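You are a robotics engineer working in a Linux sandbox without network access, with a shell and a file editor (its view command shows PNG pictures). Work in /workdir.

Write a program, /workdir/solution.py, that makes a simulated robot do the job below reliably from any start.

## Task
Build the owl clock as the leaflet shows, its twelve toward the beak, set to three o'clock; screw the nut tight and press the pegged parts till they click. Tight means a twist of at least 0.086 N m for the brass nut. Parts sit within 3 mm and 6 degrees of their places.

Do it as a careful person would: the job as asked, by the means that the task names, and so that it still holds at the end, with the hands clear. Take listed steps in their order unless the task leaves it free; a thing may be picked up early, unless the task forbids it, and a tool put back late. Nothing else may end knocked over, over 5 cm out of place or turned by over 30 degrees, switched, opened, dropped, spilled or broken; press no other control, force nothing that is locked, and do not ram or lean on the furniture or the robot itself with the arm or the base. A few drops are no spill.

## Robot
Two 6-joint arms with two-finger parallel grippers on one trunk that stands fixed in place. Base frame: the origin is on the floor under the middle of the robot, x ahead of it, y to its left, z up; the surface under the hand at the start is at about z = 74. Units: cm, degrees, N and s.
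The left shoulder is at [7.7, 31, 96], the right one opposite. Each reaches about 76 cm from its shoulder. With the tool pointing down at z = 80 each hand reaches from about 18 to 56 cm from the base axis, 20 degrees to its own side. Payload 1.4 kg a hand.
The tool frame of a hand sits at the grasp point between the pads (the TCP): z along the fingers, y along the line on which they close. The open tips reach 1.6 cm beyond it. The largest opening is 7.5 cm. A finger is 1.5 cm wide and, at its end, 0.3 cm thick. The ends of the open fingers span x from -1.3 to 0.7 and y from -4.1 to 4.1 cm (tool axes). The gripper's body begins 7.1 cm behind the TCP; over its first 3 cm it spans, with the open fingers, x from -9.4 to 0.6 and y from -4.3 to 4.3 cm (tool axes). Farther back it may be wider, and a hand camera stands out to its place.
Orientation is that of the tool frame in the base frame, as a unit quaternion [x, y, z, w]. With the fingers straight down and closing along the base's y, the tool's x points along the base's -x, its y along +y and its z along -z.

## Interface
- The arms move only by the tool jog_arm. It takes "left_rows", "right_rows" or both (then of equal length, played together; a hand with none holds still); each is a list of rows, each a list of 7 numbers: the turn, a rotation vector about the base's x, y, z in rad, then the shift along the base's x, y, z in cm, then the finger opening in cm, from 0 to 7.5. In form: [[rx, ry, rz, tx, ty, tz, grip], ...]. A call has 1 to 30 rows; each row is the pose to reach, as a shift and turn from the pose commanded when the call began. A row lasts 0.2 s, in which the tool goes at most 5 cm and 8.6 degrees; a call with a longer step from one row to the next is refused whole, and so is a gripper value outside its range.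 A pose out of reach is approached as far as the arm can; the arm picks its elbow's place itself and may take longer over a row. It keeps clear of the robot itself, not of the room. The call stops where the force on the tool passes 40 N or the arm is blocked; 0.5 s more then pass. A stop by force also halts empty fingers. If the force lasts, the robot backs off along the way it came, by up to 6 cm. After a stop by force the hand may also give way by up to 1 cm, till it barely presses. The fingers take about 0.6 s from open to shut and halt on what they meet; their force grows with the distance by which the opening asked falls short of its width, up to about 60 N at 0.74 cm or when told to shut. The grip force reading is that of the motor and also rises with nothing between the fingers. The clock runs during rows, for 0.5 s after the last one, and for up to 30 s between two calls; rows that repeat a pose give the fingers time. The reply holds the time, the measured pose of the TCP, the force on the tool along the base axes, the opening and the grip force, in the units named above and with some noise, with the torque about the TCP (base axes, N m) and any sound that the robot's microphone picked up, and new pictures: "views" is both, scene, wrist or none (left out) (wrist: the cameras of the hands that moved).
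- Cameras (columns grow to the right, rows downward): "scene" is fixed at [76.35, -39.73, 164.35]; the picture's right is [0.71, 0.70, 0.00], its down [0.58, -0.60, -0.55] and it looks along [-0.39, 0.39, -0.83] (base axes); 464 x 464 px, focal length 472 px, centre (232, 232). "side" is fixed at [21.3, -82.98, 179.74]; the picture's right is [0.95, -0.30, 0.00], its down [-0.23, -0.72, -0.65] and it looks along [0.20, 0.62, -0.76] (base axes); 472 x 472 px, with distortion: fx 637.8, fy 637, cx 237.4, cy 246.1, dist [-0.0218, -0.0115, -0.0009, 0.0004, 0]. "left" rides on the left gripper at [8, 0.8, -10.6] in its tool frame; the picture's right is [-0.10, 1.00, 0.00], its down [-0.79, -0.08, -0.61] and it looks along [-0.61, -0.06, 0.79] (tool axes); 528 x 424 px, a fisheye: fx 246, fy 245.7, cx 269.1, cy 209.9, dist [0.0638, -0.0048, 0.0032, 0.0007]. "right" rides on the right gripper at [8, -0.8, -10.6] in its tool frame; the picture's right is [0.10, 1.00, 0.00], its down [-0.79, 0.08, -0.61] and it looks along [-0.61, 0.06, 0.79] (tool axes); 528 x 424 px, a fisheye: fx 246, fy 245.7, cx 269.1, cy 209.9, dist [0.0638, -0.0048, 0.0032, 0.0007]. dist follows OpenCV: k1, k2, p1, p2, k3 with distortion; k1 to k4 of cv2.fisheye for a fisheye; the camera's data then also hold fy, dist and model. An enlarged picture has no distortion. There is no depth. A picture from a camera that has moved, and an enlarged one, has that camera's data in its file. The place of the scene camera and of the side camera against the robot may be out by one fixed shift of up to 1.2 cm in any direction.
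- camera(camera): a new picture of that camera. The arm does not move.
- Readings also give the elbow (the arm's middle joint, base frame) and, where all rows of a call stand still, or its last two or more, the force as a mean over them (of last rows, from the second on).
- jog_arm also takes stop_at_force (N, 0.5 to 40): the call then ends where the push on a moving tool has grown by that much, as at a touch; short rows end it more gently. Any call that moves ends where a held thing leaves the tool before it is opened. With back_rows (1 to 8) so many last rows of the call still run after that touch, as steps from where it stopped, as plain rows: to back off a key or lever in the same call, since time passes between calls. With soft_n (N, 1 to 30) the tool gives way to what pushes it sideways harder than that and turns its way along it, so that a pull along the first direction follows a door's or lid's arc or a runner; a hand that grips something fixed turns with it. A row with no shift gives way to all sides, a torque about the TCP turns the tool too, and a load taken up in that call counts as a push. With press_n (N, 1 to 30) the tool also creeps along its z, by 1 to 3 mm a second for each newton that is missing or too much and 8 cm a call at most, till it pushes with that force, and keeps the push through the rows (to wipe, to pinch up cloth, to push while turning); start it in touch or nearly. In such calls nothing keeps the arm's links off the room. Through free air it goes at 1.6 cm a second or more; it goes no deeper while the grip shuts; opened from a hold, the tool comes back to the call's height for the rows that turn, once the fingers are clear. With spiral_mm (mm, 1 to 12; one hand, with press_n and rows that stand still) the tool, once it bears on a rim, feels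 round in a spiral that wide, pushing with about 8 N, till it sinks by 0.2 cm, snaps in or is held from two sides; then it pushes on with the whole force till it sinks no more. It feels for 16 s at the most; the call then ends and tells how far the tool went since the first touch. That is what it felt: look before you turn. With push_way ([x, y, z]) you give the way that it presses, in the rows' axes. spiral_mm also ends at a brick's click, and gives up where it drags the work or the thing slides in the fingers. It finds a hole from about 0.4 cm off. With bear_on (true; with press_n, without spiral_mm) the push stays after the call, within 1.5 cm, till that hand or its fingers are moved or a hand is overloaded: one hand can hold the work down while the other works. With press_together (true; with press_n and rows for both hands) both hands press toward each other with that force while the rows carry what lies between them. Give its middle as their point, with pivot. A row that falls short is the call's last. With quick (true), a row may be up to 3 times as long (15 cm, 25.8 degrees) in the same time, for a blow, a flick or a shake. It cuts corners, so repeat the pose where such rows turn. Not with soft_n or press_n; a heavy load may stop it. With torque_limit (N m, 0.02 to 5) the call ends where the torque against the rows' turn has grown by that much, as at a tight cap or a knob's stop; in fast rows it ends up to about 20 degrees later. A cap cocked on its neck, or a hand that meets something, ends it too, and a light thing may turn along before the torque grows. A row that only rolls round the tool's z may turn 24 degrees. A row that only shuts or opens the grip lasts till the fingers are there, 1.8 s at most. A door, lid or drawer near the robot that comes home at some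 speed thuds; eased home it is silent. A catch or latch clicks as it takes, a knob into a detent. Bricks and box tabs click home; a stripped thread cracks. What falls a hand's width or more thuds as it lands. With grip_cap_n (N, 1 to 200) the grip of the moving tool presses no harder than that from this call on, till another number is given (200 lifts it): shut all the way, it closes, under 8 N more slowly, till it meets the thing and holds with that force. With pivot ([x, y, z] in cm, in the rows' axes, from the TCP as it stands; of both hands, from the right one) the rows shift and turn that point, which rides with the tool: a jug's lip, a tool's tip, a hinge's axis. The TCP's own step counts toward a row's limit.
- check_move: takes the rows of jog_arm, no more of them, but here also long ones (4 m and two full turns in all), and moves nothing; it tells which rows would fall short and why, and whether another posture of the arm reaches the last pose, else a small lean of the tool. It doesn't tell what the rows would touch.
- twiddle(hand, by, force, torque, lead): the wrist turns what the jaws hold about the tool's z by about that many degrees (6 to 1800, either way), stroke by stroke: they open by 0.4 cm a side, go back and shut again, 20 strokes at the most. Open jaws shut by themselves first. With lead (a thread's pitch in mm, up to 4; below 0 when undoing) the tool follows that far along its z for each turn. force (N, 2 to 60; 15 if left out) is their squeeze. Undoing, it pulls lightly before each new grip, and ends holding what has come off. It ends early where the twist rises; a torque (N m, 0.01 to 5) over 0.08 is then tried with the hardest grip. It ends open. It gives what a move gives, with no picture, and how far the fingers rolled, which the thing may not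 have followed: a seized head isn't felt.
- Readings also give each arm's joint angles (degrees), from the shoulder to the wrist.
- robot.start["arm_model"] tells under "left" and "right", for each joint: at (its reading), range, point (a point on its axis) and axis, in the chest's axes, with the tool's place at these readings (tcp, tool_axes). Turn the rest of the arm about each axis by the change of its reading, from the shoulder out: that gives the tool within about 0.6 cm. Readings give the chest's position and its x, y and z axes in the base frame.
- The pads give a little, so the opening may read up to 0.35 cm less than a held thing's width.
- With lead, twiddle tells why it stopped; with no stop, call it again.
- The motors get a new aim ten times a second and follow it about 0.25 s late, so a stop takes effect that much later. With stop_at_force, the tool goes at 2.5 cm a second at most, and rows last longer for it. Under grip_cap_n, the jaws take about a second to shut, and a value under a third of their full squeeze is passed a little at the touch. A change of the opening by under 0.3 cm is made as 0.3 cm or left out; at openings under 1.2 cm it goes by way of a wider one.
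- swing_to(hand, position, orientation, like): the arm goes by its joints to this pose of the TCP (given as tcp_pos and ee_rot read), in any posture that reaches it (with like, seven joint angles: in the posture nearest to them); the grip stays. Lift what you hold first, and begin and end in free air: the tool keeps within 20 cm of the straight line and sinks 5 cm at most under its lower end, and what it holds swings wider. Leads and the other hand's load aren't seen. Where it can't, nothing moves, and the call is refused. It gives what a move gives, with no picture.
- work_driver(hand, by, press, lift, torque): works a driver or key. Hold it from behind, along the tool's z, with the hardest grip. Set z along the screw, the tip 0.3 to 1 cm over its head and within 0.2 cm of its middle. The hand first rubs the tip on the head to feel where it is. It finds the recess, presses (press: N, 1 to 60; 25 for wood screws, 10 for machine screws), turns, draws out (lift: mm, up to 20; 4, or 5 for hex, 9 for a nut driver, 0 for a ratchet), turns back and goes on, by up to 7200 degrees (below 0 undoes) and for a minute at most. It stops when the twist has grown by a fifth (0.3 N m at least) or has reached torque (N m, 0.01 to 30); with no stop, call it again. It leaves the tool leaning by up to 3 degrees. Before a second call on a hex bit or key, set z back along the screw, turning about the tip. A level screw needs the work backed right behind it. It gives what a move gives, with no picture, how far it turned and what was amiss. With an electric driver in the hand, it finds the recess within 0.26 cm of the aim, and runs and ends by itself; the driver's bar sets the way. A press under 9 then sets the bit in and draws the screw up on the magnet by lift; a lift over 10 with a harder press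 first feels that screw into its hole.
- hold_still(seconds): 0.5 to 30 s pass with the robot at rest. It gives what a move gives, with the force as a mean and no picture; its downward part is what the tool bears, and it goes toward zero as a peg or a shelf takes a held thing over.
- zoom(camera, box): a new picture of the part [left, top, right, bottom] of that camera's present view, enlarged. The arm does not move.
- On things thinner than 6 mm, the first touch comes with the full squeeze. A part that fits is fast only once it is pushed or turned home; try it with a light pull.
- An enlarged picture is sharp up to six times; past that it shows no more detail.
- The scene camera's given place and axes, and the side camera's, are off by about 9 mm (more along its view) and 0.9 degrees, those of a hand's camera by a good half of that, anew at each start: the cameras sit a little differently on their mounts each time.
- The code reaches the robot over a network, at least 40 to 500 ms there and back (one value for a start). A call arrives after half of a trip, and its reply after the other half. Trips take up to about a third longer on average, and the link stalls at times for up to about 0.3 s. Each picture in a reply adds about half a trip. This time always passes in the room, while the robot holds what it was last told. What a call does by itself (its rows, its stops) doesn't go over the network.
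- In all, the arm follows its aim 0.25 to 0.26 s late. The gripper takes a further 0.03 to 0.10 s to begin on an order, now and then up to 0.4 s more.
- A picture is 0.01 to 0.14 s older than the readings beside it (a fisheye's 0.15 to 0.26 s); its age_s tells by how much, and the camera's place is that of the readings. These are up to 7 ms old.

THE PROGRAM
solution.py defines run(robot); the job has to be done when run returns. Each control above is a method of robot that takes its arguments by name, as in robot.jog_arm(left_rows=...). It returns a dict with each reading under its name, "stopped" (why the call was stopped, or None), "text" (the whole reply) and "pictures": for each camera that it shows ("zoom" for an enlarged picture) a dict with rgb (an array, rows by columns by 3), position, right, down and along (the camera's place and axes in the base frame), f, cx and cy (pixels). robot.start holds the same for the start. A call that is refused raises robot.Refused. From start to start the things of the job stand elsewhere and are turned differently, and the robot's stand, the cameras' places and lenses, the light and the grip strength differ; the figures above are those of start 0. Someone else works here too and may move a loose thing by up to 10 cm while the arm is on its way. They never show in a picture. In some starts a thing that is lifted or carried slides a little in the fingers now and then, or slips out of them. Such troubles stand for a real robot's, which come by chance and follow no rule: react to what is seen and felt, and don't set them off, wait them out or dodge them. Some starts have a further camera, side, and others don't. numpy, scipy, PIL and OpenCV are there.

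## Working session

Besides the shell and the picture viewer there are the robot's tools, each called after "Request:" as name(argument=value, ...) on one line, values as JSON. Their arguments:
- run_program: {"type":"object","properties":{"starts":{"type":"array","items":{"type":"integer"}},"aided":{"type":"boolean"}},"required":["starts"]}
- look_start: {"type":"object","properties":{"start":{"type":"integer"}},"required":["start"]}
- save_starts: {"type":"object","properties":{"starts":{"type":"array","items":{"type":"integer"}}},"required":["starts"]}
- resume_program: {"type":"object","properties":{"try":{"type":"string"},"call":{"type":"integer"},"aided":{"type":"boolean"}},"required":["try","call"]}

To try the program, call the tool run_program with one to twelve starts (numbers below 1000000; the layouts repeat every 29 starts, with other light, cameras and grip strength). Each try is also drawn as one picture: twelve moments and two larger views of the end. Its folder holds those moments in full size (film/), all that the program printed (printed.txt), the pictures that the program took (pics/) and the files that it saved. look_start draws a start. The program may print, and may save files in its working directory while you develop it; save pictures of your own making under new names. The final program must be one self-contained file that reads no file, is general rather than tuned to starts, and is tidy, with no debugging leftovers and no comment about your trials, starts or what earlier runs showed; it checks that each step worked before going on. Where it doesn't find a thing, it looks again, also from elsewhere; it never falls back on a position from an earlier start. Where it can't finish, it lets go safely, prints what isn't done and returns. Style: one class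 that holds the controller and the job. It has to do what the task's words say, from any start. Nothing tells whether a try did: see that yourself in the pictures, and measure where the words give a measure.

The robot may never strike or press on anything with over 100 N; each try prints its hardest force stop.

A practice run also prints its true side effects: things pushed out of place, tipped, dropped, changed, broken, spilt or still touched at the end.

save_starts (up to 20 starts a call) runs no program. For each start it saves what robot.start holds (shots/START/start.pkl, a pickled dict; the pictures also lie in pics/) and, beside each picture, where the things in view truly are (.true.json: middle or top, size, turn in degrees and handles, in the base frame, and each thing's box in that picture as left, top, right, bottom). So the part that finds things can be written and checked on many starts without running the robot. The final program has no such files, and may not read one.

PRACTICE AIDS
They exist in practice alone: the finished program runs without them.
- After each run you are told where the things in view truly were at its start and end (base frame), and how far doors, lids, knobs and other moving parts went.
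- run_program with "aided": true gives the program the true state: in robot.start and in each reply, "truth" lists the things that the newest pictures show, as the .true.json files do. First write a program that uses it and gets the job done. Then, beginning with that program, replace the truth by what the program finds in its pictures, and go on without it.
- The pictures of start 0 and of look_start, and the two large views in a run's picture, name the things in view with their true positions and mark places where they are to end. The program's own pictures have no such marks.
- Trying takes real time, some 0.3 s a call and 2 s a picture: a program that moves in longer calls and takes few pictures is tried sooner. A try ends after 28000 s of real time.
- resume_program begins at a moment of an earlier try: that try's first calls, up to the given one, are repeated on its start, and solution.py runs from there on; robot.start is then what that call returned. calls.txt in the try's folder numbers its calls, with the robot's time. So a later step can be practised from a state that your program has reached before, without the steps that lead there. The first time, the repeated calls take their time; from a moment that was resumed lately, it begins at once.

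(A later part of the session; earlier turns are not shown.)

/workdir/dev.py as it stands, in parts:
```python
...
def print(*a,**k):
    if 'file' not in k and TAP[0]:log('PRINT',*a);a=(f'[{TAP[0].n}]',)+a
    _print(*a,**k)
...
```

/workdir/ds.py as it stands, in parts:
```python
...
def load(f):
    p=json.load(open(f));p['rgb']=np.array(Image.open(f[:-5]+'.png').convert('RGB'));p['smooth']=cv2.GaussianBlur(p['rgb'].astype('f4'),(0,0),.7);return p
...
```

```bash
cd /workdir && cat src/g_handling.py
```

```text
    # -------------------------------------------------------------- taking and laying down

    def lose(self, part, reason):
        if part is not self.board:
            self.lost_at = self.place(part)[:3, 3]
            self.forget(part)
        raise InterruptedError(f'the {part.kind} {reason}')

    def reach_for(self, arm, part, tool, height):
        """Brings the tool down from a height to a pose that is given in a part's frame, correcting by sight."""
        planned = self.place(part)
        self.travel(arm, raised(planned @ tool, 5))
        if part.on or part is self.board:
            self.look_at_board(arm)
        if not self.look_at(arm, part, 1.8):
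            self.lose(part, 'is not where it was')
        change = step_between(planned, self.place(part))
        if np.linalg.norm(change[:2]) > 1.2 or abs(change[5]) > 12 * DEG:
            raise InterruptedError(f'the {part.kind} lies a little elsewhere')
        self.approach(arm, self.place(part) @ tool, height)
        if not (self.look_at(arm, part) or self.look_at(arm, part, 1.)):
            self.lose(part, 'has gone from under the hand')
        self.come_down(arm, self.place(part) @ tool, height)

    def hold(self, arm, part):
        part.taken = part.in_hand = inverse(self.tool(arm)) @ self.place(part)
        part.width, part.slid, arm.holds = arm.gap, False, part

    def take(self, arm, part, grasp):
        """Shuts the fingers on a part with a grasp."""
        goal, heights = self.place(part) @ grasp.tool, self.relief(part, .5)
        arm.grip = next((gap for gap in self.openings(grasp)
                         if self.clearance(heights, goal, self.hand_points(arm, gap)) > .05), self.openings(grasp)[-1])
        self.reach_for(arm, part, grasp.tool, grasp.high - grasp.low + .6)
        at = six(inverse(self.place(part) @ grasp.tool) @ self.tool(arm))
        opening = arm.grip
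        self.set_grip(arm, 0, grip_cap_n=CARRY_GRIP)
        self.loosen(part, .3)
        log('gripped at', at, 'gap', arm.gap, grasp.width)
        if not -.5 < arm.gap - grasp.width < .3:
            self.set_grip(arm, opening)
            raise InterruptedError(f'the fingers have missed the {part.kind}')
        self.look_at(arm, part, .6)
        self.hold(arm, part)

    def look_at_held(self, arm, picture=None):
        fit = self.measure_held(arm, picture or self.snap(arm, self.bounds(arm.holds, 1)))
        if not fit:
            raise InterruptedError(f'the {arm.holds.kind} has slid in the fingers')
        return fit

    def pick(self, arm, part, grasp):
        self.take(arm, part, grasp)
        self.rise(arm, 1.8)
        fit = self.look_at_held(arm)
        log('lifted', six(grasp.tool @ part.taken), six(grasp.tool @ part.in_hand), fit.score)

    def let_go(self, arm, on=None, spare=1.):
        part = arm.holds
        place = self.place(part)
        arm.holds = None
        self.put(part, place, on, .3)
        self.set_grip(arm, arm.gap + spare)

    def lay_down(self, arm, spot):
        part = arm.holds
        self.travel(arm, raised(spot @ inverse(part.in_hand), 2.5))
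        self.measure_held(arm, self.snap(arm, self.bounds(part, 1)))
        self.approach(arm, spot @ inverse(part.in_hand), .8)
        self.dip(arm, self.place(part)[2, 3] - TABLE + .2)
        self.let_go(arm)
        part.z = TABLE
        self.rise(arm, 3)
        if not self.look_at(arm, part, 1.2):
            self.lose(part, 'is not where it was laid down')

    def put_aside(self, arm):
        """Lays the held part on the nearest free spot that the hand reaches."""
        part = arm.holds
        grasp = Record(tool=inverse(part.in_hand), width=part.width)
        spots = self.free_spots(part, np.arange(0, 360, 20) * DEG)
        maps = [self.relief(part, margin) for margin in (.3, .9)]
        costs = self.grasp_costs(arm, [grasp], spots, maps, 1.1)[:, 0]
        costs += np.linalg.norm((spots - self.place(part))[:, :2, 3], axis=1) / 15
        self.lay_down(arm, spots[costs.argmin()])

    def drag(self, part):
        """Draws a part that no grasp reaches along the table with the fingertips."""
        plan = self.plan_drag(part)
        arm, touch = plan.arm, plan.touch
        arm.grip = touch.width
        self.reach_for(arm, part, touch.tool, 1.6)
        self.push(arm, 4)
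        path = self.line(arm, self.tool(arm), plan.spot @ touch.tool)
        self.glide(arm, [q + self.strain(arm, 4, q) for q in path], speed=1.)
        log('dragged', arm.hand, touch.cost, six(self.place(part)), six(self.tool(arm) @ inverse(touch.tool)), force(self, arm))
        self.put(part, self.tool(arm) @ inverse(touch.tool))
        part.z = TABLE
        self.relax(arm)
        self.rise(arm, 4)
        if not self.look_at(arm, part, 1.8):
            self.lose(part, 'has not kept up with the fingertips')

    def shift_board(self):
        """Where pegs lie out of reach, takes the board by its frame and slides it a little."""
        plan = self.plan_board_shift()
        if plan is None:
            return
        arm, tool = plan.arm, plan.grasp.tool
        self.take(arm, self.board, plan.grasp)
        try:
            self.shift(arm, plan.spot @ tool, 1.)
            lag = step_between(self.place(self.board), plan.spot)
            self.shift(arm, nudge(plan.spot, lag * [1, 1, 0, 0, 0, 1]) @ tool, 1.)
            log('board shifted', lag / UNITS, step_between(self.place(self.board), plan.spot) / UNITS)
            self.relax(arm)
        finally:
            self.let_go(arm)
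            self.board.z = TABLE
        self.seek_board(arm)

    def empty_hand(self):
        """After a setback, gets rid of what the working hand holds, or takes note that it is gone."""
        arm = self.working
        part = arm.holds
        if part is None:
            return
        if any(part is job.part for job in self.steps):
            self.let_go(arm, self.board)
            self.rise(arm, 3)
        elif arm.gap < part.width - .35:
            self.lost_at, arm.holds = self.place(part)[:3, 3], None
            self.forget(part)
        else:
            self.put_aside(arm)

    # -------------------------------------------------------------- fitting a part

    def look_at_work(self, arm, job):
        """Measures the board, the held part and the shaft, if the part is to go on it."""
        part, before = arm.holds, self.goal_of(job)
        if not self.look_at_board(arm):
            self.rise(arm, 3)
            self.seek_board(arm)
            return False
        goal = self.goal_of(job)
        picture = self.snap(arm, np.vstack([self.bounds(part, 1), apply(goal, stack(circle(2.5), 0))]))
        fits = [self.look_at_held(arm, picture),
                self.measure(arm, picture, self.named('movement')[0] if job.top > 6 else self.board)]
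        tips = apply(inverse(part.in_hand), self.hand_points(arm, arm.gap))[:, 2].min()
        if tips < -.03 or part.slid and job.kind in POINTERS + ('cap',):
            raise InterruptedError(f'the {job.kind} has slid in the fingers')
        note('look', [fit and round(float(fit.score), 2) for fit in fits], six(inverse(part.taken) @ part.in_hand))
        return np.linalg.norm((goal - before)[:2, 3]) < 1

    def mouth(self, job, turn):
        """The part's pose where it just meets its peg or shaft."""
        return raised(self.goal_of(job) @ flat(yaw=turn), job.top - job.place[2, 3])

    def depth(self, arm, job):
        """How far the held part has passed the top of its peg or shaft."""
        return (self.mouth(job, 0) - self.place(arm.holds))[2, 3]

    def tool_for(self, arm, place):
        """The tool's pose with the held part at a place, tilted a little if the arm would be too stretched."""
        outward = flat(*place[:3, 3], bearing(arm.shoulder, place[:3, 3]))
        tools = outward @ spin(1, np.linspace(0, -3, 13) * DEG) @ inverse(outward) @ place @ inverse(arm.holds.in_hand)
        return next((tool for tool in tools if self.solve(arm, tool)[1] > 1.2), tools[-1])

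    def come_over_peg(self, arm, job, turn):
        """Carries the held part to 2 cm above its peg."""
        for _ in range(4):
            tool = self.tool_for(arm, self.mouth(job, turn))
            if min(self.room(arm, raised(tool, height)) for height in (job.place[2, 3] - job.top, 2)) < -.04:
                break
            self.travel(arm, raised(tool, 2))
            if self.look_at_work(arm, job):
                return
        raise InterruptedError(f'the {job.kind} cannot be put in as it is held')

    def thread_on(self, arm, job, turn):
        """Lowers the held part over its peg or shaft. Each miss tells where the peg is not."""
        def catches(offsets):
            distances = np.linalg.norm(OFFSETS - offsets[..., None, :], axis=-1)
            return 1 / (1 + (distances / job.slack) ** 6)

        self.come_over_peg(arm, job, turn)
        along = flat(yaw=self.heading(self.tool(arm)))[:2, :2]
        belief = (1 + ((OFFSETS @ along / [.075, .055]) ** 2).sum(1) / 4) ** -3
        for attempt in range(12):
            chances = catches(OFFSETS) @ belief
            for count in range(12):
                aim = flat(*OFFSETS[chances.argmax()]) @ self.mouth(job, turn)
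                self.approach(arm, self.tool_for(arm, aim), HOVER)
                if count == 0 and not self.look_at_work(arm, job):
                    self.come_over_peg(arm, job, turn)
                    continue
                landing = self.landing(arm, self.mouth(job, turn), arm.holds.in_hand)
                if catches(landing) @ belief > chances.max() * (.85 - .05 * count):
                    break
            else:
                raise InterruptedError('the hand does not settle over the peg')
            self.dip(arm, .7 - self.depth(arm, job))
            depth = self.depth(arm, job)
            if self.depth(arm, job) < ON_PEG + .08 and not self.clicked:
                self.push(arm, 4)
            log('dip', job.kind, attempt, count, landing @ along, depth, self.depth(arm, job))
            if self.depth(arm, job) > ON_PEG or self.clicked:
                return
            belief = belief * (1 - .85 * catches(landing))
        raise InterruptedError(f'the {job.kind} does not find its peg')

    def slide_down(self, arm, job):
        """Slides a part that is on its peg down till it is near its seat or held up."""
        for attempt in range(2 if job.clicks else 6):
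            left = (self.goal_of(job) - self.place(arm.holds))[:3, 3]
            if self.clicked or -left[2] < job.stop:
                break
            beyond = min(.5, .3 * attempt + (-.05 if job.kind == 'face' else .3))
            self.shift(arm, pose(left - [0, 0, beyond]) @ self.tool(arm), speed=.4)
            log('slid', (self.goal_of(job) - self.place(arm.holds))[:3, 3])

    def is_on_peg(self, arm, job):
        """Whether a part that has not clicked, and may have slid in the fingers, sits well down on its peg."""
        self.measure_held(arm, self.snap(arm, self.bounds(arm.holds, 1)))
        return self.depth(arm, job) > (ON_PEG if job.clicks else job.top - job.place[2, 3] - job.stop - .45)

    def press_home(self, arm, forces):
        """Presses harder and harder till it clicks."""
        for newtons in forces:
            if self.clicked:
                break
            self.push(arm, newtons)
            log('push', newtons, force(self, arm), self.tool(arm)[2, 3])
            if self.cut_short:
                break
        self.relax(arm)

    def press_from_above(self, job):
        """Presses a part that sits on its peg with the fingertips.

        They come down on an arc that leads toward the shoulder, so they straddle the shaft across that way.
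        """
        part, (top, gap) = job.part, TOPS[job.kind]
        here, touches = self.place(part), touch_table(0, 0, top, gap)
        on_shaft = job.kind in POINTERS + ('movement',)
        maps = [self.relief(part, margin) for margin in (.1, .4)] if job.top < 6 else []
        costs = [self.grasp_costs(arm, touches, here[None], maps, 0)[0]
                 + [(touch.lean / DEG / 12) ** 2
                    + 6 * on_shaft * abs(np.sin(yaw_of(here) + touch.heading - bearing(arm.shoulder, here[:3, 3])))
                    for touch in touches] for arm in self.arms]
        index, best = np.unravel_index(np.argmin(costs), np.shape(costs))
        arm, tool = self.arms[index], touches[best].tool
        height = max(.6, (SHAFT_TOP if on_shaft else job.top) + .4 - part.z - top)
        arm.grip = gap
        self.travel(arm, raised(here @ tool, height + 2.4))
        if not self.look_at_board(arm):
            self.seek_board(arm)
            self.travel(arm, raised(self.place(part) @ tool, height + 2.4))
        self.approach(arm, self.place(part) @ tool, height)
        self.come_down(arm, self.place(part) @ tool, height, .1)
        self.press_home(arm, (6, 12, 17, 22, 26, 30, 34) if job.clicks else (4, 8))
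        self.rise(arm, height + 2.4)

    def check_seat(self, arm, job):
        """Looks at a part on its peg. Returns how high above its seat it sits and how far it is turned."""
        part = job.part
        if not self.look_at_board(arm):
            self.seek_board(arm)
        picture = self.snap(arm, self.bounds(part, 1.5))
        if job.top > 6:
            self.measure(arm, picture, self.named('movement')[0])
        goal = self.goal_of(job)
        seat = flat(*goal[:2, 3], self.place(part)[2, 3], yaw_of(self.place(part)))
        spread = np.diag([.035, .035, .3, .01, .01, 1e-3 if part.kind in ROUND else .1]) ** 2
        guess, screens = inverse(self.camera(arm)) @ seat, self.screens(arm, part)
        turns = [0.] if part.kind in ROUND else np.arange(-8, 9) * 4 * DEG
        model = [body for body in part.model if body.lines != 'hole' or part.kind == 'nut']
        starts = (guess, inverse(self.camera(arm)) @ flat(*goal[:3, 3], yaw_of(seat)),
                  search_plane(picture, model, guess, .5, turns, screens))
        fit = max((fit_edges(picture, model, guess, spread, screens, start, (16, 10, 6, 4, 3)) for start in starts),
                  key=lambda fit: fit.score)
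        log('seat', job.kind, fit.score, fit.step / UNITS, part.z - job.place[2, 3], rel(self, job.kind))
        telling = fit.good[fit.edges.body == TWELVE_MARK].sum() if part.kind == 'face' else fit.count
        if fit.score < (.4 if part.kind == 'nut' else .5) or telling < 14 or np.linalg.norm(fit.step[:2]) > .25:
            return None
        found = nudge(seat, fit.step)
        self.put(part, flat(*found[:3, 3], yaw_of(found)), self.board, .05)
        return Record(height=(found - goal)[2, 3], turn=0. if part.kind in ROUND else wrap(yaw_of(found) - yaw_of(goal)))

    # -------------------------------------------------------------- the nut

    @staticmethod
    def heading(tool):
        return np.arctan2(-tool[0, 1], tool[1, 1])

    def plan_strokes(self, place):
        """The arm, the lean and the two headings between which the nut can be turned farthest."""
        plans = []
        for arm, lean in itertools.product(self.arms, LEANS):
            outward = bearing(arm.shoulder, place[:3, 3])
            headings = outward + np.arange(110, -111, -5) * DEG
            tool = tool_on_part(Record(x=0, y=0, heading=0, low=NUT_HOLD, high=.7), lean)
            tools = pose(place[:3, 3]) @ spin(2, headings) @ tool
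            free = np.minimum(self.room(arm, tools), self.room(arm, raised(tools, 2.5))) > .2
            runs = [[heading for _, heading in run]
                    for fits, run in itertools.groupby(zip(free, headings), lambda pair: pair[0]) if fits]
            longest = max(runs, key=len, default=[outward])
            plans.append(Record(arm=arm, lean=lean, tool=tool, outward=outward, start=longest[0], end=longest[-1]))
        return max(plans, key=lambda plan: plan.start - plan.end - 3 * plan.lean)

    def turn_to(self, strokes, heading):
        """The angle by which the hand has to turn to a heading within the strokes' range."""
        return heading - strokes.outward - wrap(self.heading(self.tool(strokes.arm)) - strokes.outward)

    def swing_round(self, arm, tool, centre, angle):
        """The joints' path that turns a tool pose by an angle about the vertical through a centre."""
        return [self.joints_for(arm, pose(centre) @ flat(yaw=turn) @ pose(-centre) @ tool)
                for turn in np.linspace(0, angle, int(abs(angle) / (6 * DEG)) + 2)]

    def turn_held(self, arm, angle, force, speed):
        """Turns the held part about its own axis while pressing it down. Returns how far it went."""
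        before = self.tool(arm)
        path = self.swing_round(arm, before, self.place(arm.holds)[:3, 3], angle)
        self.glide(arm, [q + self.strain(arm, force, q) for q in path], speed)
        return wrap(self.heading(self.tool(arm)) - self.heading(before) - angle / 2) + angle / 2

    def retake_nut(self, job, strokes, heading, grip):
        """Turns the open hand to a heading above the nut, looks at it and takes it anew."""
        def goal():
            return flat(*self.goal_of(job)[:2, 3], self.place(nut)[2, 3], heading) @ strokes.tool

        arm, nut = strokes.arm, job.part
        above, arm.grip = raised(self.tool(arm), 1.8), 4.4
        if np.linalg.norm((goal() - above)[:2, 3]) > 2:
            self.travel(arm, raised(goal(), 3))
        else:
            self.glide(arm, self.swing_round(arm, above, self.place(nut)[:3, 3], self.turn_to(strokes, heading)))
        self.approach(arm, goal(), 1.2)
        expected = nut.z
        if not self.check_seat(arm, job):
            self.find_on_seat(job) or self.lose(nut, 'is not on the shaft')
            raise InterruptedError('the nut did not show from the hand')
        nut.z = max(job.place[2, 3], expected + .4 * (nut.z - expected))
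        if np.linalg.norm(self.landing(arm, goal())) > 1.:
            raise InterruptedError('the nut is no longer under the hand')
        self.come_down(arm, goal(), 1.2, deep=nut.z + NUT_HOLD - job.place[2, 3] - .13)
        log('retake', nut.z, six(inverse(goal()) @ self.tool(arm)), rel(self, 'face'))
        self.set_grip(arm, 0, grip_cap_n=grip)
        self.put(nut, flat(*self.goal_of(job)[:2, 3], self.place(nut)[2, 3]), self.board, .05)
        self.hold(arm, nut)

    def stroke(self, job, strokes):
        """Turns the nut through one stroke, near its seat in short turns. Returns whether it is tight.

        The twist that is read includes the joints' friction, so it is set against that of earlier turns.
        """
        arm, nut, seat = strokes.arm, job.part, job.place[2, 3]
        height, firm = min(self.place(nut)[2, 3] - TABLE - seat, NUT_RUN), 0
        for _ in range(30):
            left = self.turn_to(strokes, strokes.end)
            if firm == 2 or left > -5 * DEG:
                break
            far = (height - .07) / NUT_PITCH * 2 * np.pi
            angle = max(left, -5 * DEG if firm else min(-far, -15 * DEG))
            height += self.turn_held(arm, angle, 3 if height > .45 else 1, speed=3 if far > 1 else 1) / (2 * np.pi) * NUT_PITCH
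            self.twists.append(self.reply[arm.hand + '_ft_torque'][2])
            firm = firm + 1 if height < .15 and self.twists[-1] > np.percentile(self.twists, 40) + NUT_TWIST else 0
            log('turned', round(height, 3), angle / DEG, self.twists[-1], firm, rel(self, 'nut'))
        self.relax(arm)
        self.let_go(arm, self.board, 2.)
        nut.z = seat + max(0, height)
        return firm == 2

    def slacken_nut(self, job, strokes):
        self.retake_nut(job, strokes, strokes.end, FIRM_GRIP)
        self.turn_held(strokes.arm, min(110 * DEG, strokes.start - strokes.end), 0, 1)
        self.relax(strokes.arm)
        self.let_go(strokes.arm, self.board, 2.)
        self.rise(strokes.arm, 3)

    def screw_nut(self, job):
        """Screws the nut down stroke by stroke, and sees to it that the face under it stays true.

        The fingers slip on the nut before the thread takes harm.
        """
        strokes = self.plan_strokes(self.goal_of(job))
        face = next(step for step in self.steps if step.kind == 'face')
        arm, grip, seat = strokes.arm, NUT_GRIP, job.place[2, 3]
        for _ in range(int(20 * np.pi / (strokes.start - strokes.end + .1)) + 8):
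            if arm.holds is None:
                self.retake_nut(job, strokes, strokes.start, grip)
            tight = self.stroke(job, strokes)
            if job.part.z <= seat:
                grip = min(grip + 5, FIRM_GRIP)
            if job.part.z > seat + .15:
                continue
            self.rise(arm, 3)
            found = self.find_on_seat(face)
            if found and abs(found.turn) > (4.5 if tight else 2.5) * DEG:
                if tight:
                    self.slacken_nut(job, strokes)
                self.true_up(face)
            elif tight:
                return
        raise RuntimeError('the nut does not get tight')
```

```bash
cd /workdir && cat src/h_job.py
```

```text
    # -------------------------------------------------------------- the job

    def bring(self, job):
        """Makes the next move with a part for a step. Returns whether it has come onto its peg."""
        self.seek(job.kind, self.lost_at)
        plan = min((self.plan(job, part) for part in self.named(job.kind) if not part.done), key=lambda plan: plan.cost)
        log('plan', job.kind, plan.arm.hand, plan.grasp.lean / DEG, plan.cost, six(self.place(plan.part))[[0, 1, 5]],
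            plan.spot is not None and six(plan.spot)[[0, 1, 5]])
        if not np.isfinite(plan.cost):
            if any(np.isfinite(self.placing_costs(arm, job, plan.part)[0]).any() for arm in self.arms):
                self.drag(plan.part)
            else:
                self.shift_board()
            return False
        job.tried.append((plan.arm, plan.grasp))
        self.pick(plan.arm, plan.part, plan.grasp)
        if plan.spot is not None:
            self.lay_down(plan.arm, plan.spot)
            return False
        self.clicked = False
        self.thread_on(plan.arm, job, plan.turn)
        job.part = plan.part
        self.slide_down(plan.arm, job)
        if job.clicks and not self.clicked:
            self.set_grip(plan.arm, 0, grip_cap_n=FIRM_GRIP)
            self.press_home(plan.arm, (5, 9, 13, 17, 21, 25)[:4 if job.kind in POINTERS else 6])
        if not (self.clicked or self.is_on_peg(plan.arm, job)):
            job.part = None
            raise InterruptedError(f'the {job.kind} has not gone onto its peg')
        if job.kind != 'nut':
            self.let_go(plan.arm, self.board)
            self.rise(plan.arm, 3)
        return True

    def find_on_seat(self, job):
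        """Checks a step's part from where the hand is, and if need be from other sides."""
        arm = self.working
        for turn in (None, -40, 40):
            if turn:
                arm.grip = 7.5
                self.go_to_view(arm, self.viewpoint(arm, self.goal_of(job)[:3, 3], 3, 85, turn * DEG))
            seat = self.check_seat(arm, job)
            if seat:
                return seat
        return None

    def true_up(self, job):
        """Takes the loose face by its rim and turns it till its twelve points to the beak."""
        costs = [self.placing_costs(arm, job, job.part)[0] for arm in self.arms]
        index, best = np.unravel_index(np.argmin(costs), np.shape(costs))
        arm = self.arms[index]
        self.take(arm, job.part, GRASPS[job.kind][best])
        for _ in range(4):
            turn = wrap(yaw_of(self.goal_of(job)) - yaw_of(self.place(job.part)))
            log('true up', turn / DEG, rel(self, 'face'))
            if abs(turn) < DEG:
                break
            self.turn_held(arm, turn, 0, .5)
            self.measure_held(arm, self.snap(arm, self.bounds(job.part, 1)))
        self.relax(arm)
        self.let_go(arm, self.board)
        self.rise(arm, 3)

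    def make_fast(self, job):
        """Sees to it that a part on its peg has clicked home, sits low and points the right way."""
        if job.kind == 'face':
            self.named('movement')[0].model = SHAFT_ABOVE_FACE
        if job.kind == 'nut':
            return self.screw_nut(job)
        if job.kind in POINTERS and not self.clicked:
            self.press_from_above(job)
        for attempt in range(5):
            seat = self.find_on_seat(job) or self.lose(job.part, 'is not on its peg')
            if job.clicks and not self.clicked or seat.height > .25 and job.kind in TOPS:
                self.press_from_above(job)
            elif job.kind == 'face' and abs(seat.turn) > (2 + .6 * attempt) * DEG:
                self.true_up(job)
            elif seat.height < .25:
                return
        raise RuntimeError(f'the {job.kind} does not go home')

    def install(self, job):
        """Does one step of the leaflet, and goes on after setbacks."""
        for _ in range(14):
            with going_on():
                self.empty_hand()
                if job.part or self.bring(job):
                    self.make_fast(job)
                    job.part.done, job.part.z = True, job.place[2, 3]
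                    return
        raise RuntimeError(f'the {job.kind} cannot be put in its place')

    def prepare_board(self):
        for _ in range(4):
            with going_on():
                return self.shift_board()

    def withdraw(self):
        """Lets go of what is held, and takes the hand away from the work."""
        for _ in range(3):
            with contextlib.suppress(InterruptedError, RuntimeError, self.robot.Refused):
                self.empty_hand()
                return self.park(self.working)

    def build(self):
        try:
            self.survey()
            self.prepare_board()
            for job in self.steps:
                self.install(job)
            print('The owl clock is built.')
        except (InterruptedError, RuntimeError, self.robot.Refused) as reason:
            left = [job.kind for job in self.steps if not (job.part and job.part.done)]
            print(f'Giving up: {reason}. Not done: {", ".join(left)}.')
        self.withdraw()


def run(robot):
    OwlClockBuilder(robot).build()
```

```bash
cd /workdir && ls runs | tail -8; grep -n "surprise\|sought\|SURVEY\|PRINT" runs/030_start5/log.txt | head -50; cat lg.py; cat mont.py
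```

```text
028_start12
028_start4
028_start9
029_start11
030_start0
030_start11
030_start5
030_start8
1:[12]   board sought None [ 0.  0.  0.  0.  0. -0.]
9:[38]   surprise board 318.71 [ 2.   -0.58  0.5   0.44  0.54  1.52]
20:[76] SURVEY board:1.7/-0 eye:1.3/0 foot:1.4/0 foot:1.2/1 beak:1.3/1 pupil:1.1/0 pupil:1.2/0 eye:1.2/0 wing:1.1/1 wing:1.2/1 minute:1.9/-1 hour:1.8/-1 face:1.7/-0 nut:1.7/0 cap:1.7/0 movement:1.6/-0
24:[78]   surprise wing 52.96 [ 0.95  0.17 -0.11  0.02  0.1   1.43]
43:[140] PRINT Setback: the wing has left the fingers.
44:[143]   surprise board 120.95 [-1.71  0.79 -0.1   0.01 -0.23 -1.37]
50:[165]   surprise wing 69.86 [-0.36  1.54 -0.05 -0.07  0.34  1.38]
51:[165] PRINT Setback: the wing lies a little elsewhere.
55:[177]   surprise board 92.88 [ 1.74 -0.58 -0.06 -0.02  0.08  1.81]
67:[211]   surprise board 134.05 [-1.74  0.38 -0.01 -0.06  0.14 -1.38]
82:[256]   surprise foot 79.75 [-0.46 -1.26  0.04 -0.27  0.24  1.61]
83:[256] PRINT Setback: the foot lies a little elsewhere.
87:[272]   surprise board 110.5 [ 1.15 -0.08 -0.06 -0.18  0.08  1.59]
88:[275]   surprise board 45.45 [ 0.32 -0.08  0.04  0.1  -0.1  -0.13]
97:[294]   surprise beak 88.23 [-1.36 -0.26  0.03 -0.18  0.32  1.21]
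98:[294] PRINT Setback: the beak lies a little elsewhere.
118:[345]   surprise eye 93.6 [ 0.31 -1.4  -0.04 -0.17  0.05  0.09]
119:[345] PRINT Setback: the eye lies a little elsewhere.
132:[391]   surprise eye 99.52 [-0.28 -1.1  -0.15  0.05  0.09  0.13]
133:[391] PRINT Setback: the eye lies a little elsewhere.
143:[425]   surprise pupil 98.59 [ 0.03 -1.22 -0.09  0.17  0.44  0.04]
144:[425] PRINT Setback: the pupil lies a little elsewhere.
159:[475]   surprise pupil 83.96 [ 0.27 -1.03 -0.11 -0.19  0.19 -0.02]
188:[568] PRINT Setback: the face has left the fingers.
296:[866] PRINT The owl clock is built.
297:[868] PRINT END {'wing': [[1.2, 1.0], [1.2, 0.0]], 'foot': [[1.2, -1.0], [1.2, -1.0]], 'beak': [[1.2, -4.0]], 'eye': [[1.2, 51.0], [1.2, 49.0]], 'pupil': [[2.1, -141.0], [2.1, 97.0]], 'movement': [[1.2, 0.0]], 'face': [[2.8, 0.0]], 'nut': [[3.2, -140.0]], 'hour': [[4.1, -90.0]], 'minute': [[5.0, -1.0]], 'cap': [[5.8, -127.0]]}
import sys,re
d,a,b=sys.argv[1],int(sys.argv[2]),int(sys.argv[3]);pat=sys.argv[4] if len(sys.argv)>4 else '.'
last=None
for l in open(f'runs/{d}/log.txt'):
    m=re.match(r'\[(\d+)\]',l)
    if m and a<=int(m[1])<=b and re.search(pat,l):
        s=re.sub(r'; the commanded pose.*','',re.sub(r' +',' ',l.strip())).replace('[ ','[').replace('hand out of reach, approached as far as the arm can','OOR')
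        s=re.sub(r'\[\(\[.*','',s) if ' seat ' not in s else re.sub(r'\[\(\[.*\), \(','(',s)
        key=re.sub(r'[\d.-]+','',s)
        if key!=last or 'jog_arm' not in s:print(s[:170])
        last=key
import sys
from PIL import Image
def mont(files,out,cols=3,scale=1.0):
    ims=[Image.open(f).convert('RGB') if isinstance(f,str) else f for f in files]
    ims=[i.resize((int(i.width*scale),int(i.height*scale)),Image.LANCZOS) for i in ims]
    w=max(i.width for i in ims);h=max(i.height for i in ims)
    rows=(len(ims)+cols-1)//cols
    M=Image.new('RGB',(w*cols,h*rows))
    for k,i in enumerate(ims): M.paste(i,((k%cols)*w,(k//cols)*h))
    M.save(out)
if __name__=='__main__':
    mont(sys.argv[4:],sys.argv[1],int(sys.argv[2]),float(sys.argv[3]))
```

```bash
cd /workdir && ls runs/030_start5/fits | head -60 | tr '\n' ' '; echo; sed -n 1,30p runs/030_start5/log.txt | cut -c1-220
```

```text
0006_fingers.jpg 0008_fingers.jpg 0010_fingers.jpg 0012_board.jpg 0014_board.jpg 0016_board.jpg 0018_board.jpg 0020_board.jpg 0022_board.jpg 0025_board.jpg 0027_board.jpg 0029_board.jpg 0030_eye.jpg 0031_beak.jpg 0031_beak.pkl 0031_foot.jpg 0032_beak.jpg 0032_beak.pkl 0032_foot.jpg 0033_beak.jpg 0033_foot.jpg 0033_foot.pkl 0033_minute.jpg 0033_minute.pkl 0033_nut.jpg 0033_nut.pkl 0034_hour.jpg 0034_hour.pkl 0034_pupil.jpg 0035_hour.jpg 0035_hour.pkl 0035_pupil.jpg 0036_wing.jpg 0036_wing.pkl 0038_board.jpg 0038_board.pkl 0039_eye.jpg 0040_wing.jpg 0041_wing.jpg 0045_fingers.jpg 0047_fingers.jpg 0049_fingers.jpg 0051_board.jpg 0053_board.jpg 0055_board.jpg 0057_board.jpg 0059_board.jpg 0061_board.jpg 0064_board.jpg 0066_board.jpg 0068_board.jpg 0069_beak.jpg 0069_beak.pkl 0069_minute.jpg 0069_nut.jpg 0069_nut.pkl 0070_hour.jpg 0070_pupil.jpg 0070_pupil.pkl 0071_face.jpg 
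[12]   board sought None [ 0.  0.  0.  0.  0. -0.]
[30] blob [ 28.61 -11.46] 21.1 False eye 1.0 True [ 28.48 -11.57  73.94  -0.04  -0.15   0.  ]
[31] blob [ 34.41 -27.83] 12.1 False foot 1.0 True [ 34.04 -27.97  73.98  -0.26   0.06 115.06]
[32] blob [ 39.8  -16.51] 13.1 False foot 1.0 True [ 40.05 -16.18  73.98  -0.11  -0.29 -47.19]
[33] blob [30.5   0.68] 8.8 False beak 1.0 True [30.24  0.47 74.   -0.01  0.13 85.49]
[34] blob [45.66 -6.9 ] 6.4 False pupil 1.0 True [45.99 -6.7  73.75 -0.06 -0.03  0.  ]
[35] blob [37.31  3.41] 6.6 False pupil 1.0 True [37.59  3.75 73.76 -0.08  0.   -0.  ]
[36] blob [40.   11.81] 34.2 False wing 0.24 True [37.52  9.74 75.19 -0.2  -0.12 93.96]
[38]   surprise board 318.71 [ 2.   -0.58  0.5   0.44  0.54  1.52]
[39] blob [53.49 -6.98] 20.6 False eye 0.99 True [53.56 -6.96 73.58 -0.48  0.11  0.  ]
[40] blob [55.57  1.04] 28.0 False wing 1.0 True [  56.29    1.26   73.65   -0.86   -0.45 -103.4 ]
[41] blob [63.42 -6.27] 26.8 False wing 1.0 True [63.73 -6.07 73.79 -0.    0.6  94.72]
[69] blob [29.8  37.19] 6.5 False minute 1.0 True [ 31.01  38.07  74.    -0.03   0.01 125.57]
[70] blob [29.23 60.24] 4.7 False hour 0.97 True [ 29.1   59.62  73.94   0.2   -0.04 -17.21]
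[71] blob [43.37 41.67] 138.8 False face 0.97 True [ 42.94  41.73  74.     0.26  -0.   -73.93]
[72] blob [53.81 47.24] 6.0 False nut 0.79 True [53.83 47.24 73.96 -0.03  0.24  0.  ]
[73] blob [56.34 41.86] 2.0 False cap 1.0 True [56.52 41.89 73.83 -0.07 -0.07 -0.  ]
[74] blob [55.39 64.07] 34.1 False movement 0.77 True [ 55.4   64.07  74.04   0.82   0.66 111.36]
[74] tab [2.   0.52 2.   0.47]
[76] SURVEY board:1.7/-0 eye:1.3/0 foot:1.4/0 foot:1.2/1 beak:1.3/1 pupil:1.1/0 pupil:1.2/0 eye:1.2/0 wing:1.1/1 wing:1.2/1 minute:1.9/-1 hour:1.8/-1 face:1.7/-0 nut:1.7/0 cap:1.7/0 movement:1.6/-0
[76] CHECKPOINT survey
[76] working cost 1.26
[76] plan wing left 32.0 4.12 [  56.99    0.84 -105.18] [ 46.   2. 160.]
[78]   surprise wing 52.96 [ 0.95  0.17 -0.11  0.02  0.1   1.43]
[84] gripped at [ 0.13 -0.07  0.04  0.19 -0.03  0.15] gap 3.45 3.53
[87] lifted [-0.01 -0.09  0.14 -0.13  0.21 -0.48] [ 0.   -0.04  0.11 -0.12 -0.23 -0.45] 0.69
[94] plan wing left 8.0 0.09 [ 46.03   1.98 160.13] False
[101] gripped at [-0.12 -0.04  0.08 -0.08  0.13  0.27] gap 3.46 3.53
[104] lifted [-0.02 -0.01  0.14  0.28  0.25 -0.96] [-0.01  0.01  0.12  0.58  0.33 -0.95] 0.83
[113] dip wing 0 1 [-0.04 -0.04] -0.09 -0.0
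```

```bash
cd /workdir && R=runs/030_start5/fits && python mont.py tmp/m.png 3 1.0 $R/0027_board.jpg $R/0029_board.jpg $R/0038_board.jpg $R/0051_board.jpg $R/0036_wing.jpg $R/0066_board.jpg && python - <<'E'
import pickle
d=pickle.load(open('/workdir/runs/030_start5/fits/0038_board.pkl','rb'));print(d[1],len(d[2]),d[3])
E
```

```text
board 5 {}
```

View /workdir/tmp/m.png

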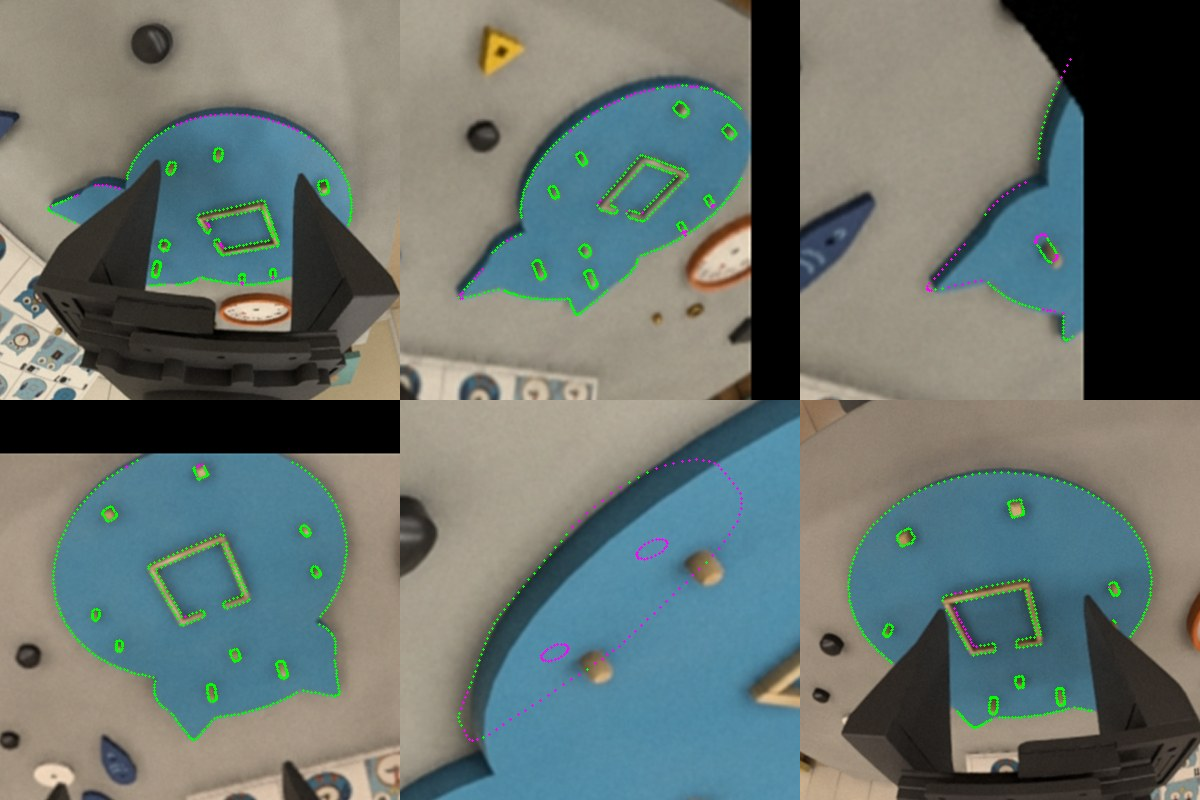

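```bash
cd /workdir && python lg.py 030_start5 290 345 | cut -c1-200; echo; grep -h "DONE [234] " runs/02[5-9]*/log.txt runs/030*/log.txt | sed 's/.*DONE//' | awk '{print}' | grep -v "^ 2" | cut -c1-150 | tail -44
```

```text
[292] seat foot 1.0 [-0.03 0.04 0.05 -0.32 0.08 0.46] 0.02 ([3.42, -8.14, 1.2, -1.0], 0)]
[292] DONE 3 foot 
[292] CHECKPOINT step3
[292] plan beak left 8.0 1.89 [30.73 0.53 84.03] False
[294] surprise beak 88.23 [-1.36 -0.26 0.03 -0.18 0.32 1.21]
[294] PRINT Setback: the beak lies a little elsewhere.
[294] plan beak left 0.0 1.83 [30.81 -0.79 85.25] False
[303] gripped at [0.05 -0.07 0.12 -0.38 0.15 -0.01] gap 2.45 2.49
[306] lifted [-0.02 0.04 0.18 0.33 0.23 -0.67] [-0.01 0.03 0.19 -0.14 0.03 -0.51] 0.8
[314] dip beak 0 0 [-0.02 0.05] 0.75 0.75
[316] push 5 [-8.1 1.6 6.8] 76.8
[317] push 9 [-7.2 1.4 11.4] 76.7
[318] push 13 [-7.4 1.1 15.7] 76.63
[319] push 17 [-1.3 0.6 19.5] 76.59
[320] push 21 [-5.3 1.1 23.7] 76.53
[321] push 25 [-5.8 1.1 27.9] 76.49
[327] seat beak 1.0 [0.03 -0. -0.03 0.13 -0.32 -2.65] 0.3 [([0.06, 8.25, 1.3, -3.0], 0)]
[337] push 6 [0.8 -0.2 7.6] 77.97
[338] push 12 [0. -0.3 14.3] 77.82
[339] jog_arm None | heard: snap
[339] push 17 [-1.8 0.5 20. ] 77.67
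[343] seat beak 1.0 [-0.04 0.03 -0.15 -0.43 -0.02 -1.17] 0.27 [([0.07, 8.25, 1.2, -4.0], 0)]
[343] DONE 4 beak 
[343] CHECKPOINT step4
[343] plan eye left 8.0 0.09 [28.67 -11.51 -0. ] False
[345] surprise eye 93.6 [0.31 -1.4 -0.04 -0.17 0.05 0.09]
[345] PRINT Setback: the eye lies a little elsewhere.
[345] plan eye left 8.0 0.09 [28.97 -12.9 0. ] False

 3 foot [([3.42, -8.13, 1.2, 0.0], 0), ([-3.32, -8.12, 1.2, 1.0], 0)]
 4 beak [([-0.0, 8.27, 1.2, 0.0], 0)]
 3 foot [([3.51, -8.04, 1.2, 1.0], 0), ([-3.28, -8.06, 1.2, 0.0], 0)]
 4 beak [([0.02, 8.35, 1.2, 1.0], 0)]
 3 foot [([-3.46, -8.1, 1.2, 0.0], 0), ([3.26, -8.15, 1.2, 0.0], 0)]
 4 beak [([0.0, 8.26, 1.2, 0.0], 0)]
 3 foot [([-3.42, -8.11, 1.2, 0.0], 0), ([3.32, -8.21, 1.2, -1.0], 0)]
 4 beak [([-0.0, 8.27, 1.2, 0.0], 0)]
 3 foot [([-3.46, -8.1, 1.2, 0.0], 0), ([3.26, -8.15, 1.2, 0.0], 0)]
 4 beak [([0.0, 8.26, 1.2, 0.0], 0)]
 3 foot [([3.4, -8.13, 1.2, 0.0], 0), ([-3.41, -8.08, 1.2, 0.0], 0)]
 4 beak [([-0.05, 8.31, 1.2, 0.0], 0)]
 3 foot [([-3.53, -8.08, 1.2, 0.0], 0), ([3.27, -8.12, 1.2, 0.0], 0)]
 4 beak [([0.04, 8.35, 1.2, 0.0], 0)]
 3 foot [([-3.4, -8.2, 1.2, 0.0], 0), ([3.41, -8.2, 1.2, -1.0], 0)]
 4 beak [([0.0, 8.25, 1.2, 0.0], 0)]
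 3 foot [([3.48, -8.06, 1.2, 0.0], 0), ([-3.32, -8.14, 1.2, 0.0], 0)]
 4 beak [([0.07, 8.35, 1.2, 0.0], 0)]
 3 foot [([-3.32, -8.04, 1.2, 0.0], 0), ([3.5, -8.09, 1.2, 0.0], 0)]
 4 beak [([0.03, 8.35, 1.2, 1.0], 0)]
 3 foot [([-3.36, -8.14, 1.2, 0.0], 0), ([3.46, -8.1, 1.2, 0.0], 0)]
 4 beak [([-0.0, 8.26, 1.2, 0.0], 0)]
 3 foot [([-3.46, -8.14, 1.2, -1.0], 0), ([3.32, -8.08, 1.2, -1.0], 0)]
 4 beak [([-0.07, 8.3, 1.2, 0.0], 0)]
 3 foot [([-3.4, -8.2, 1.2, 0.0], 0), ([3.4, -8.2, 1.2, 0.0], 0)]
 4 beak [([0.0, 8.25, 1.2, 0.0], 0)]
 3 foot [([-3.38, -8.06, 1.2, -1.0], 0), ([3.42, -8.14, 1.2, -1.0], 0)]
 4 beak [([0.07, 8.25, 1.2, -4.0], 0)]
 3 foot [([3.33, -8.14, 1.2, 0.0], 0), ([-3.49, -8.04, 1.2, 0.0], 0)]
 4 beak [([0.03, 8.26, 1.2, 0.0], 0)]
```

```bash
cd /workdir && python lg.py 030_start8 700 860 | cut -c1-200; grep -n "^\[7[4-9]" runs/030_start8/notes.txt | grep look | cut -c1-200
```

```text
[704] gripped at [-0.03 -0.16 -0.06 0.17 -0.05 0.01] gap 1.5 1.57
[707] lifted [0.04 0.12 0.08 0.16 -0.1 1.02] [0.06 0.18 0.05 0.44 -0.55 1.37] 1.0
[714] plan hour left 8.0 1.59 [53.85 41.87 20.44] False
[722] gripped at [0.1 0.14 0.06 0.01 -0.2 -0.1 ] gap 1.46 1.57
[725] lifted [0. 0.18 0.1 -0.06 -0.11 -2.06] [0. 0.22 0.06 0.57 -0.08 -2.07] 1.0
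[737] dip hour 0 4 [-0.07 -0. ] 0.79 0.79
[738] slid [-0.06 -0.03 -0.08]
[740] push 5 [0.9 0.3 8.4] 79.83
[741] jog_arm None | heard: snap
[741] push 9 [-1.6 1.5 12.7] 79.68
[746] seat hour 0.72 [0.01 0. 0.01 0.15 -0.05 0.35] -0.01 [([-0.03, -0.08, 4.1, -90.0], 0)]
[746] DONE 12 hour 
[746] CHECKPOINT step12
[746] plan minute left 8.0 3.09 [48.3 42.99 104.48] False
[753] gripped at [-0. 0.05 -0. -0.01 0.12 -0.04] gap 1.5 1.57
[756] lifted [0.05 0. 0.03 -0.26 -0.22 0.68] [0.07 0.01 0.02 0.29 -0.6 0.94] 0.97
[766] dip minute 0 1 [0. 0.] -0.01 0.02
[772] dip minute 1 1 [-0.05 -0.01] 0.04 0.06
[779] dip minute 2 2 [0.16 0.01] -0.01 0.02
[786] dip minute 3 2 [0.09 -0.04] -0.0 0.03
[791] dip minute 4 0 [-0.13 -0.01] 0.03 0.06
[798] dip minute 5 2 [0.05 0.04] -0.0 0.03
[805] dip minute 6 2 [-0.04 -0.11] -0.01 0.02
[810] dip minute 7 0 [-0.11 0.12] 0.02 0.05
[817] dip minute 8 2 [0.03 0.07] -0.0 0.02
[824] dip minute 9 2 [0.1 -0.11] 0.01 0.04
[831] dip minute 10 2 [-0.23 -0.03] 0.02 0.05
[836] dip minute 11 0 [0.23 0.06] 0.0 0.04
[836] PRINT Setback: the minute does not find its peg.
[843] plan minute left 8.0 3.09 [34.02 11.96 -0.51] False
[850] gripped at [0.14 -0.09 0.08 0.12 0.12 0.23] gap 1.44 1.57
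[853] lifted [0.13 0.04 0.1 -0.08 -0.09 -1.54] [0.17 0.05 0.07 0.38 -0.27 -1.21] 0.99
150:[760] look [0.89, 0.96] [ 0.02  0.   -0.03  0.63  0.02  0.27]
152:[763] look [0.9, 0.87] [ 0.02 -0.   -0.02  0.58  0.05  0.22]
155:[769] look [0.92, 0.89] [ 0.02  0.   -0.02  0.57  0.15  0.19]
158:[775] look [0.89, 0.91] [ 0.02  0.   -0.02  0.57  0.22  0.19]
162:[782] look [0.92, 0.93] [ 0.02  0.   -0.02  0.58  0.17  0.23]
166:[789] look [0.91, 0.94] [ 0.02  0.   -0.01  0.59  0.34  0.29]
168:[794] look [0.92, 0.92] [ 0.02  0.   -0.01  0.52 -0.17  0.2 ]
```

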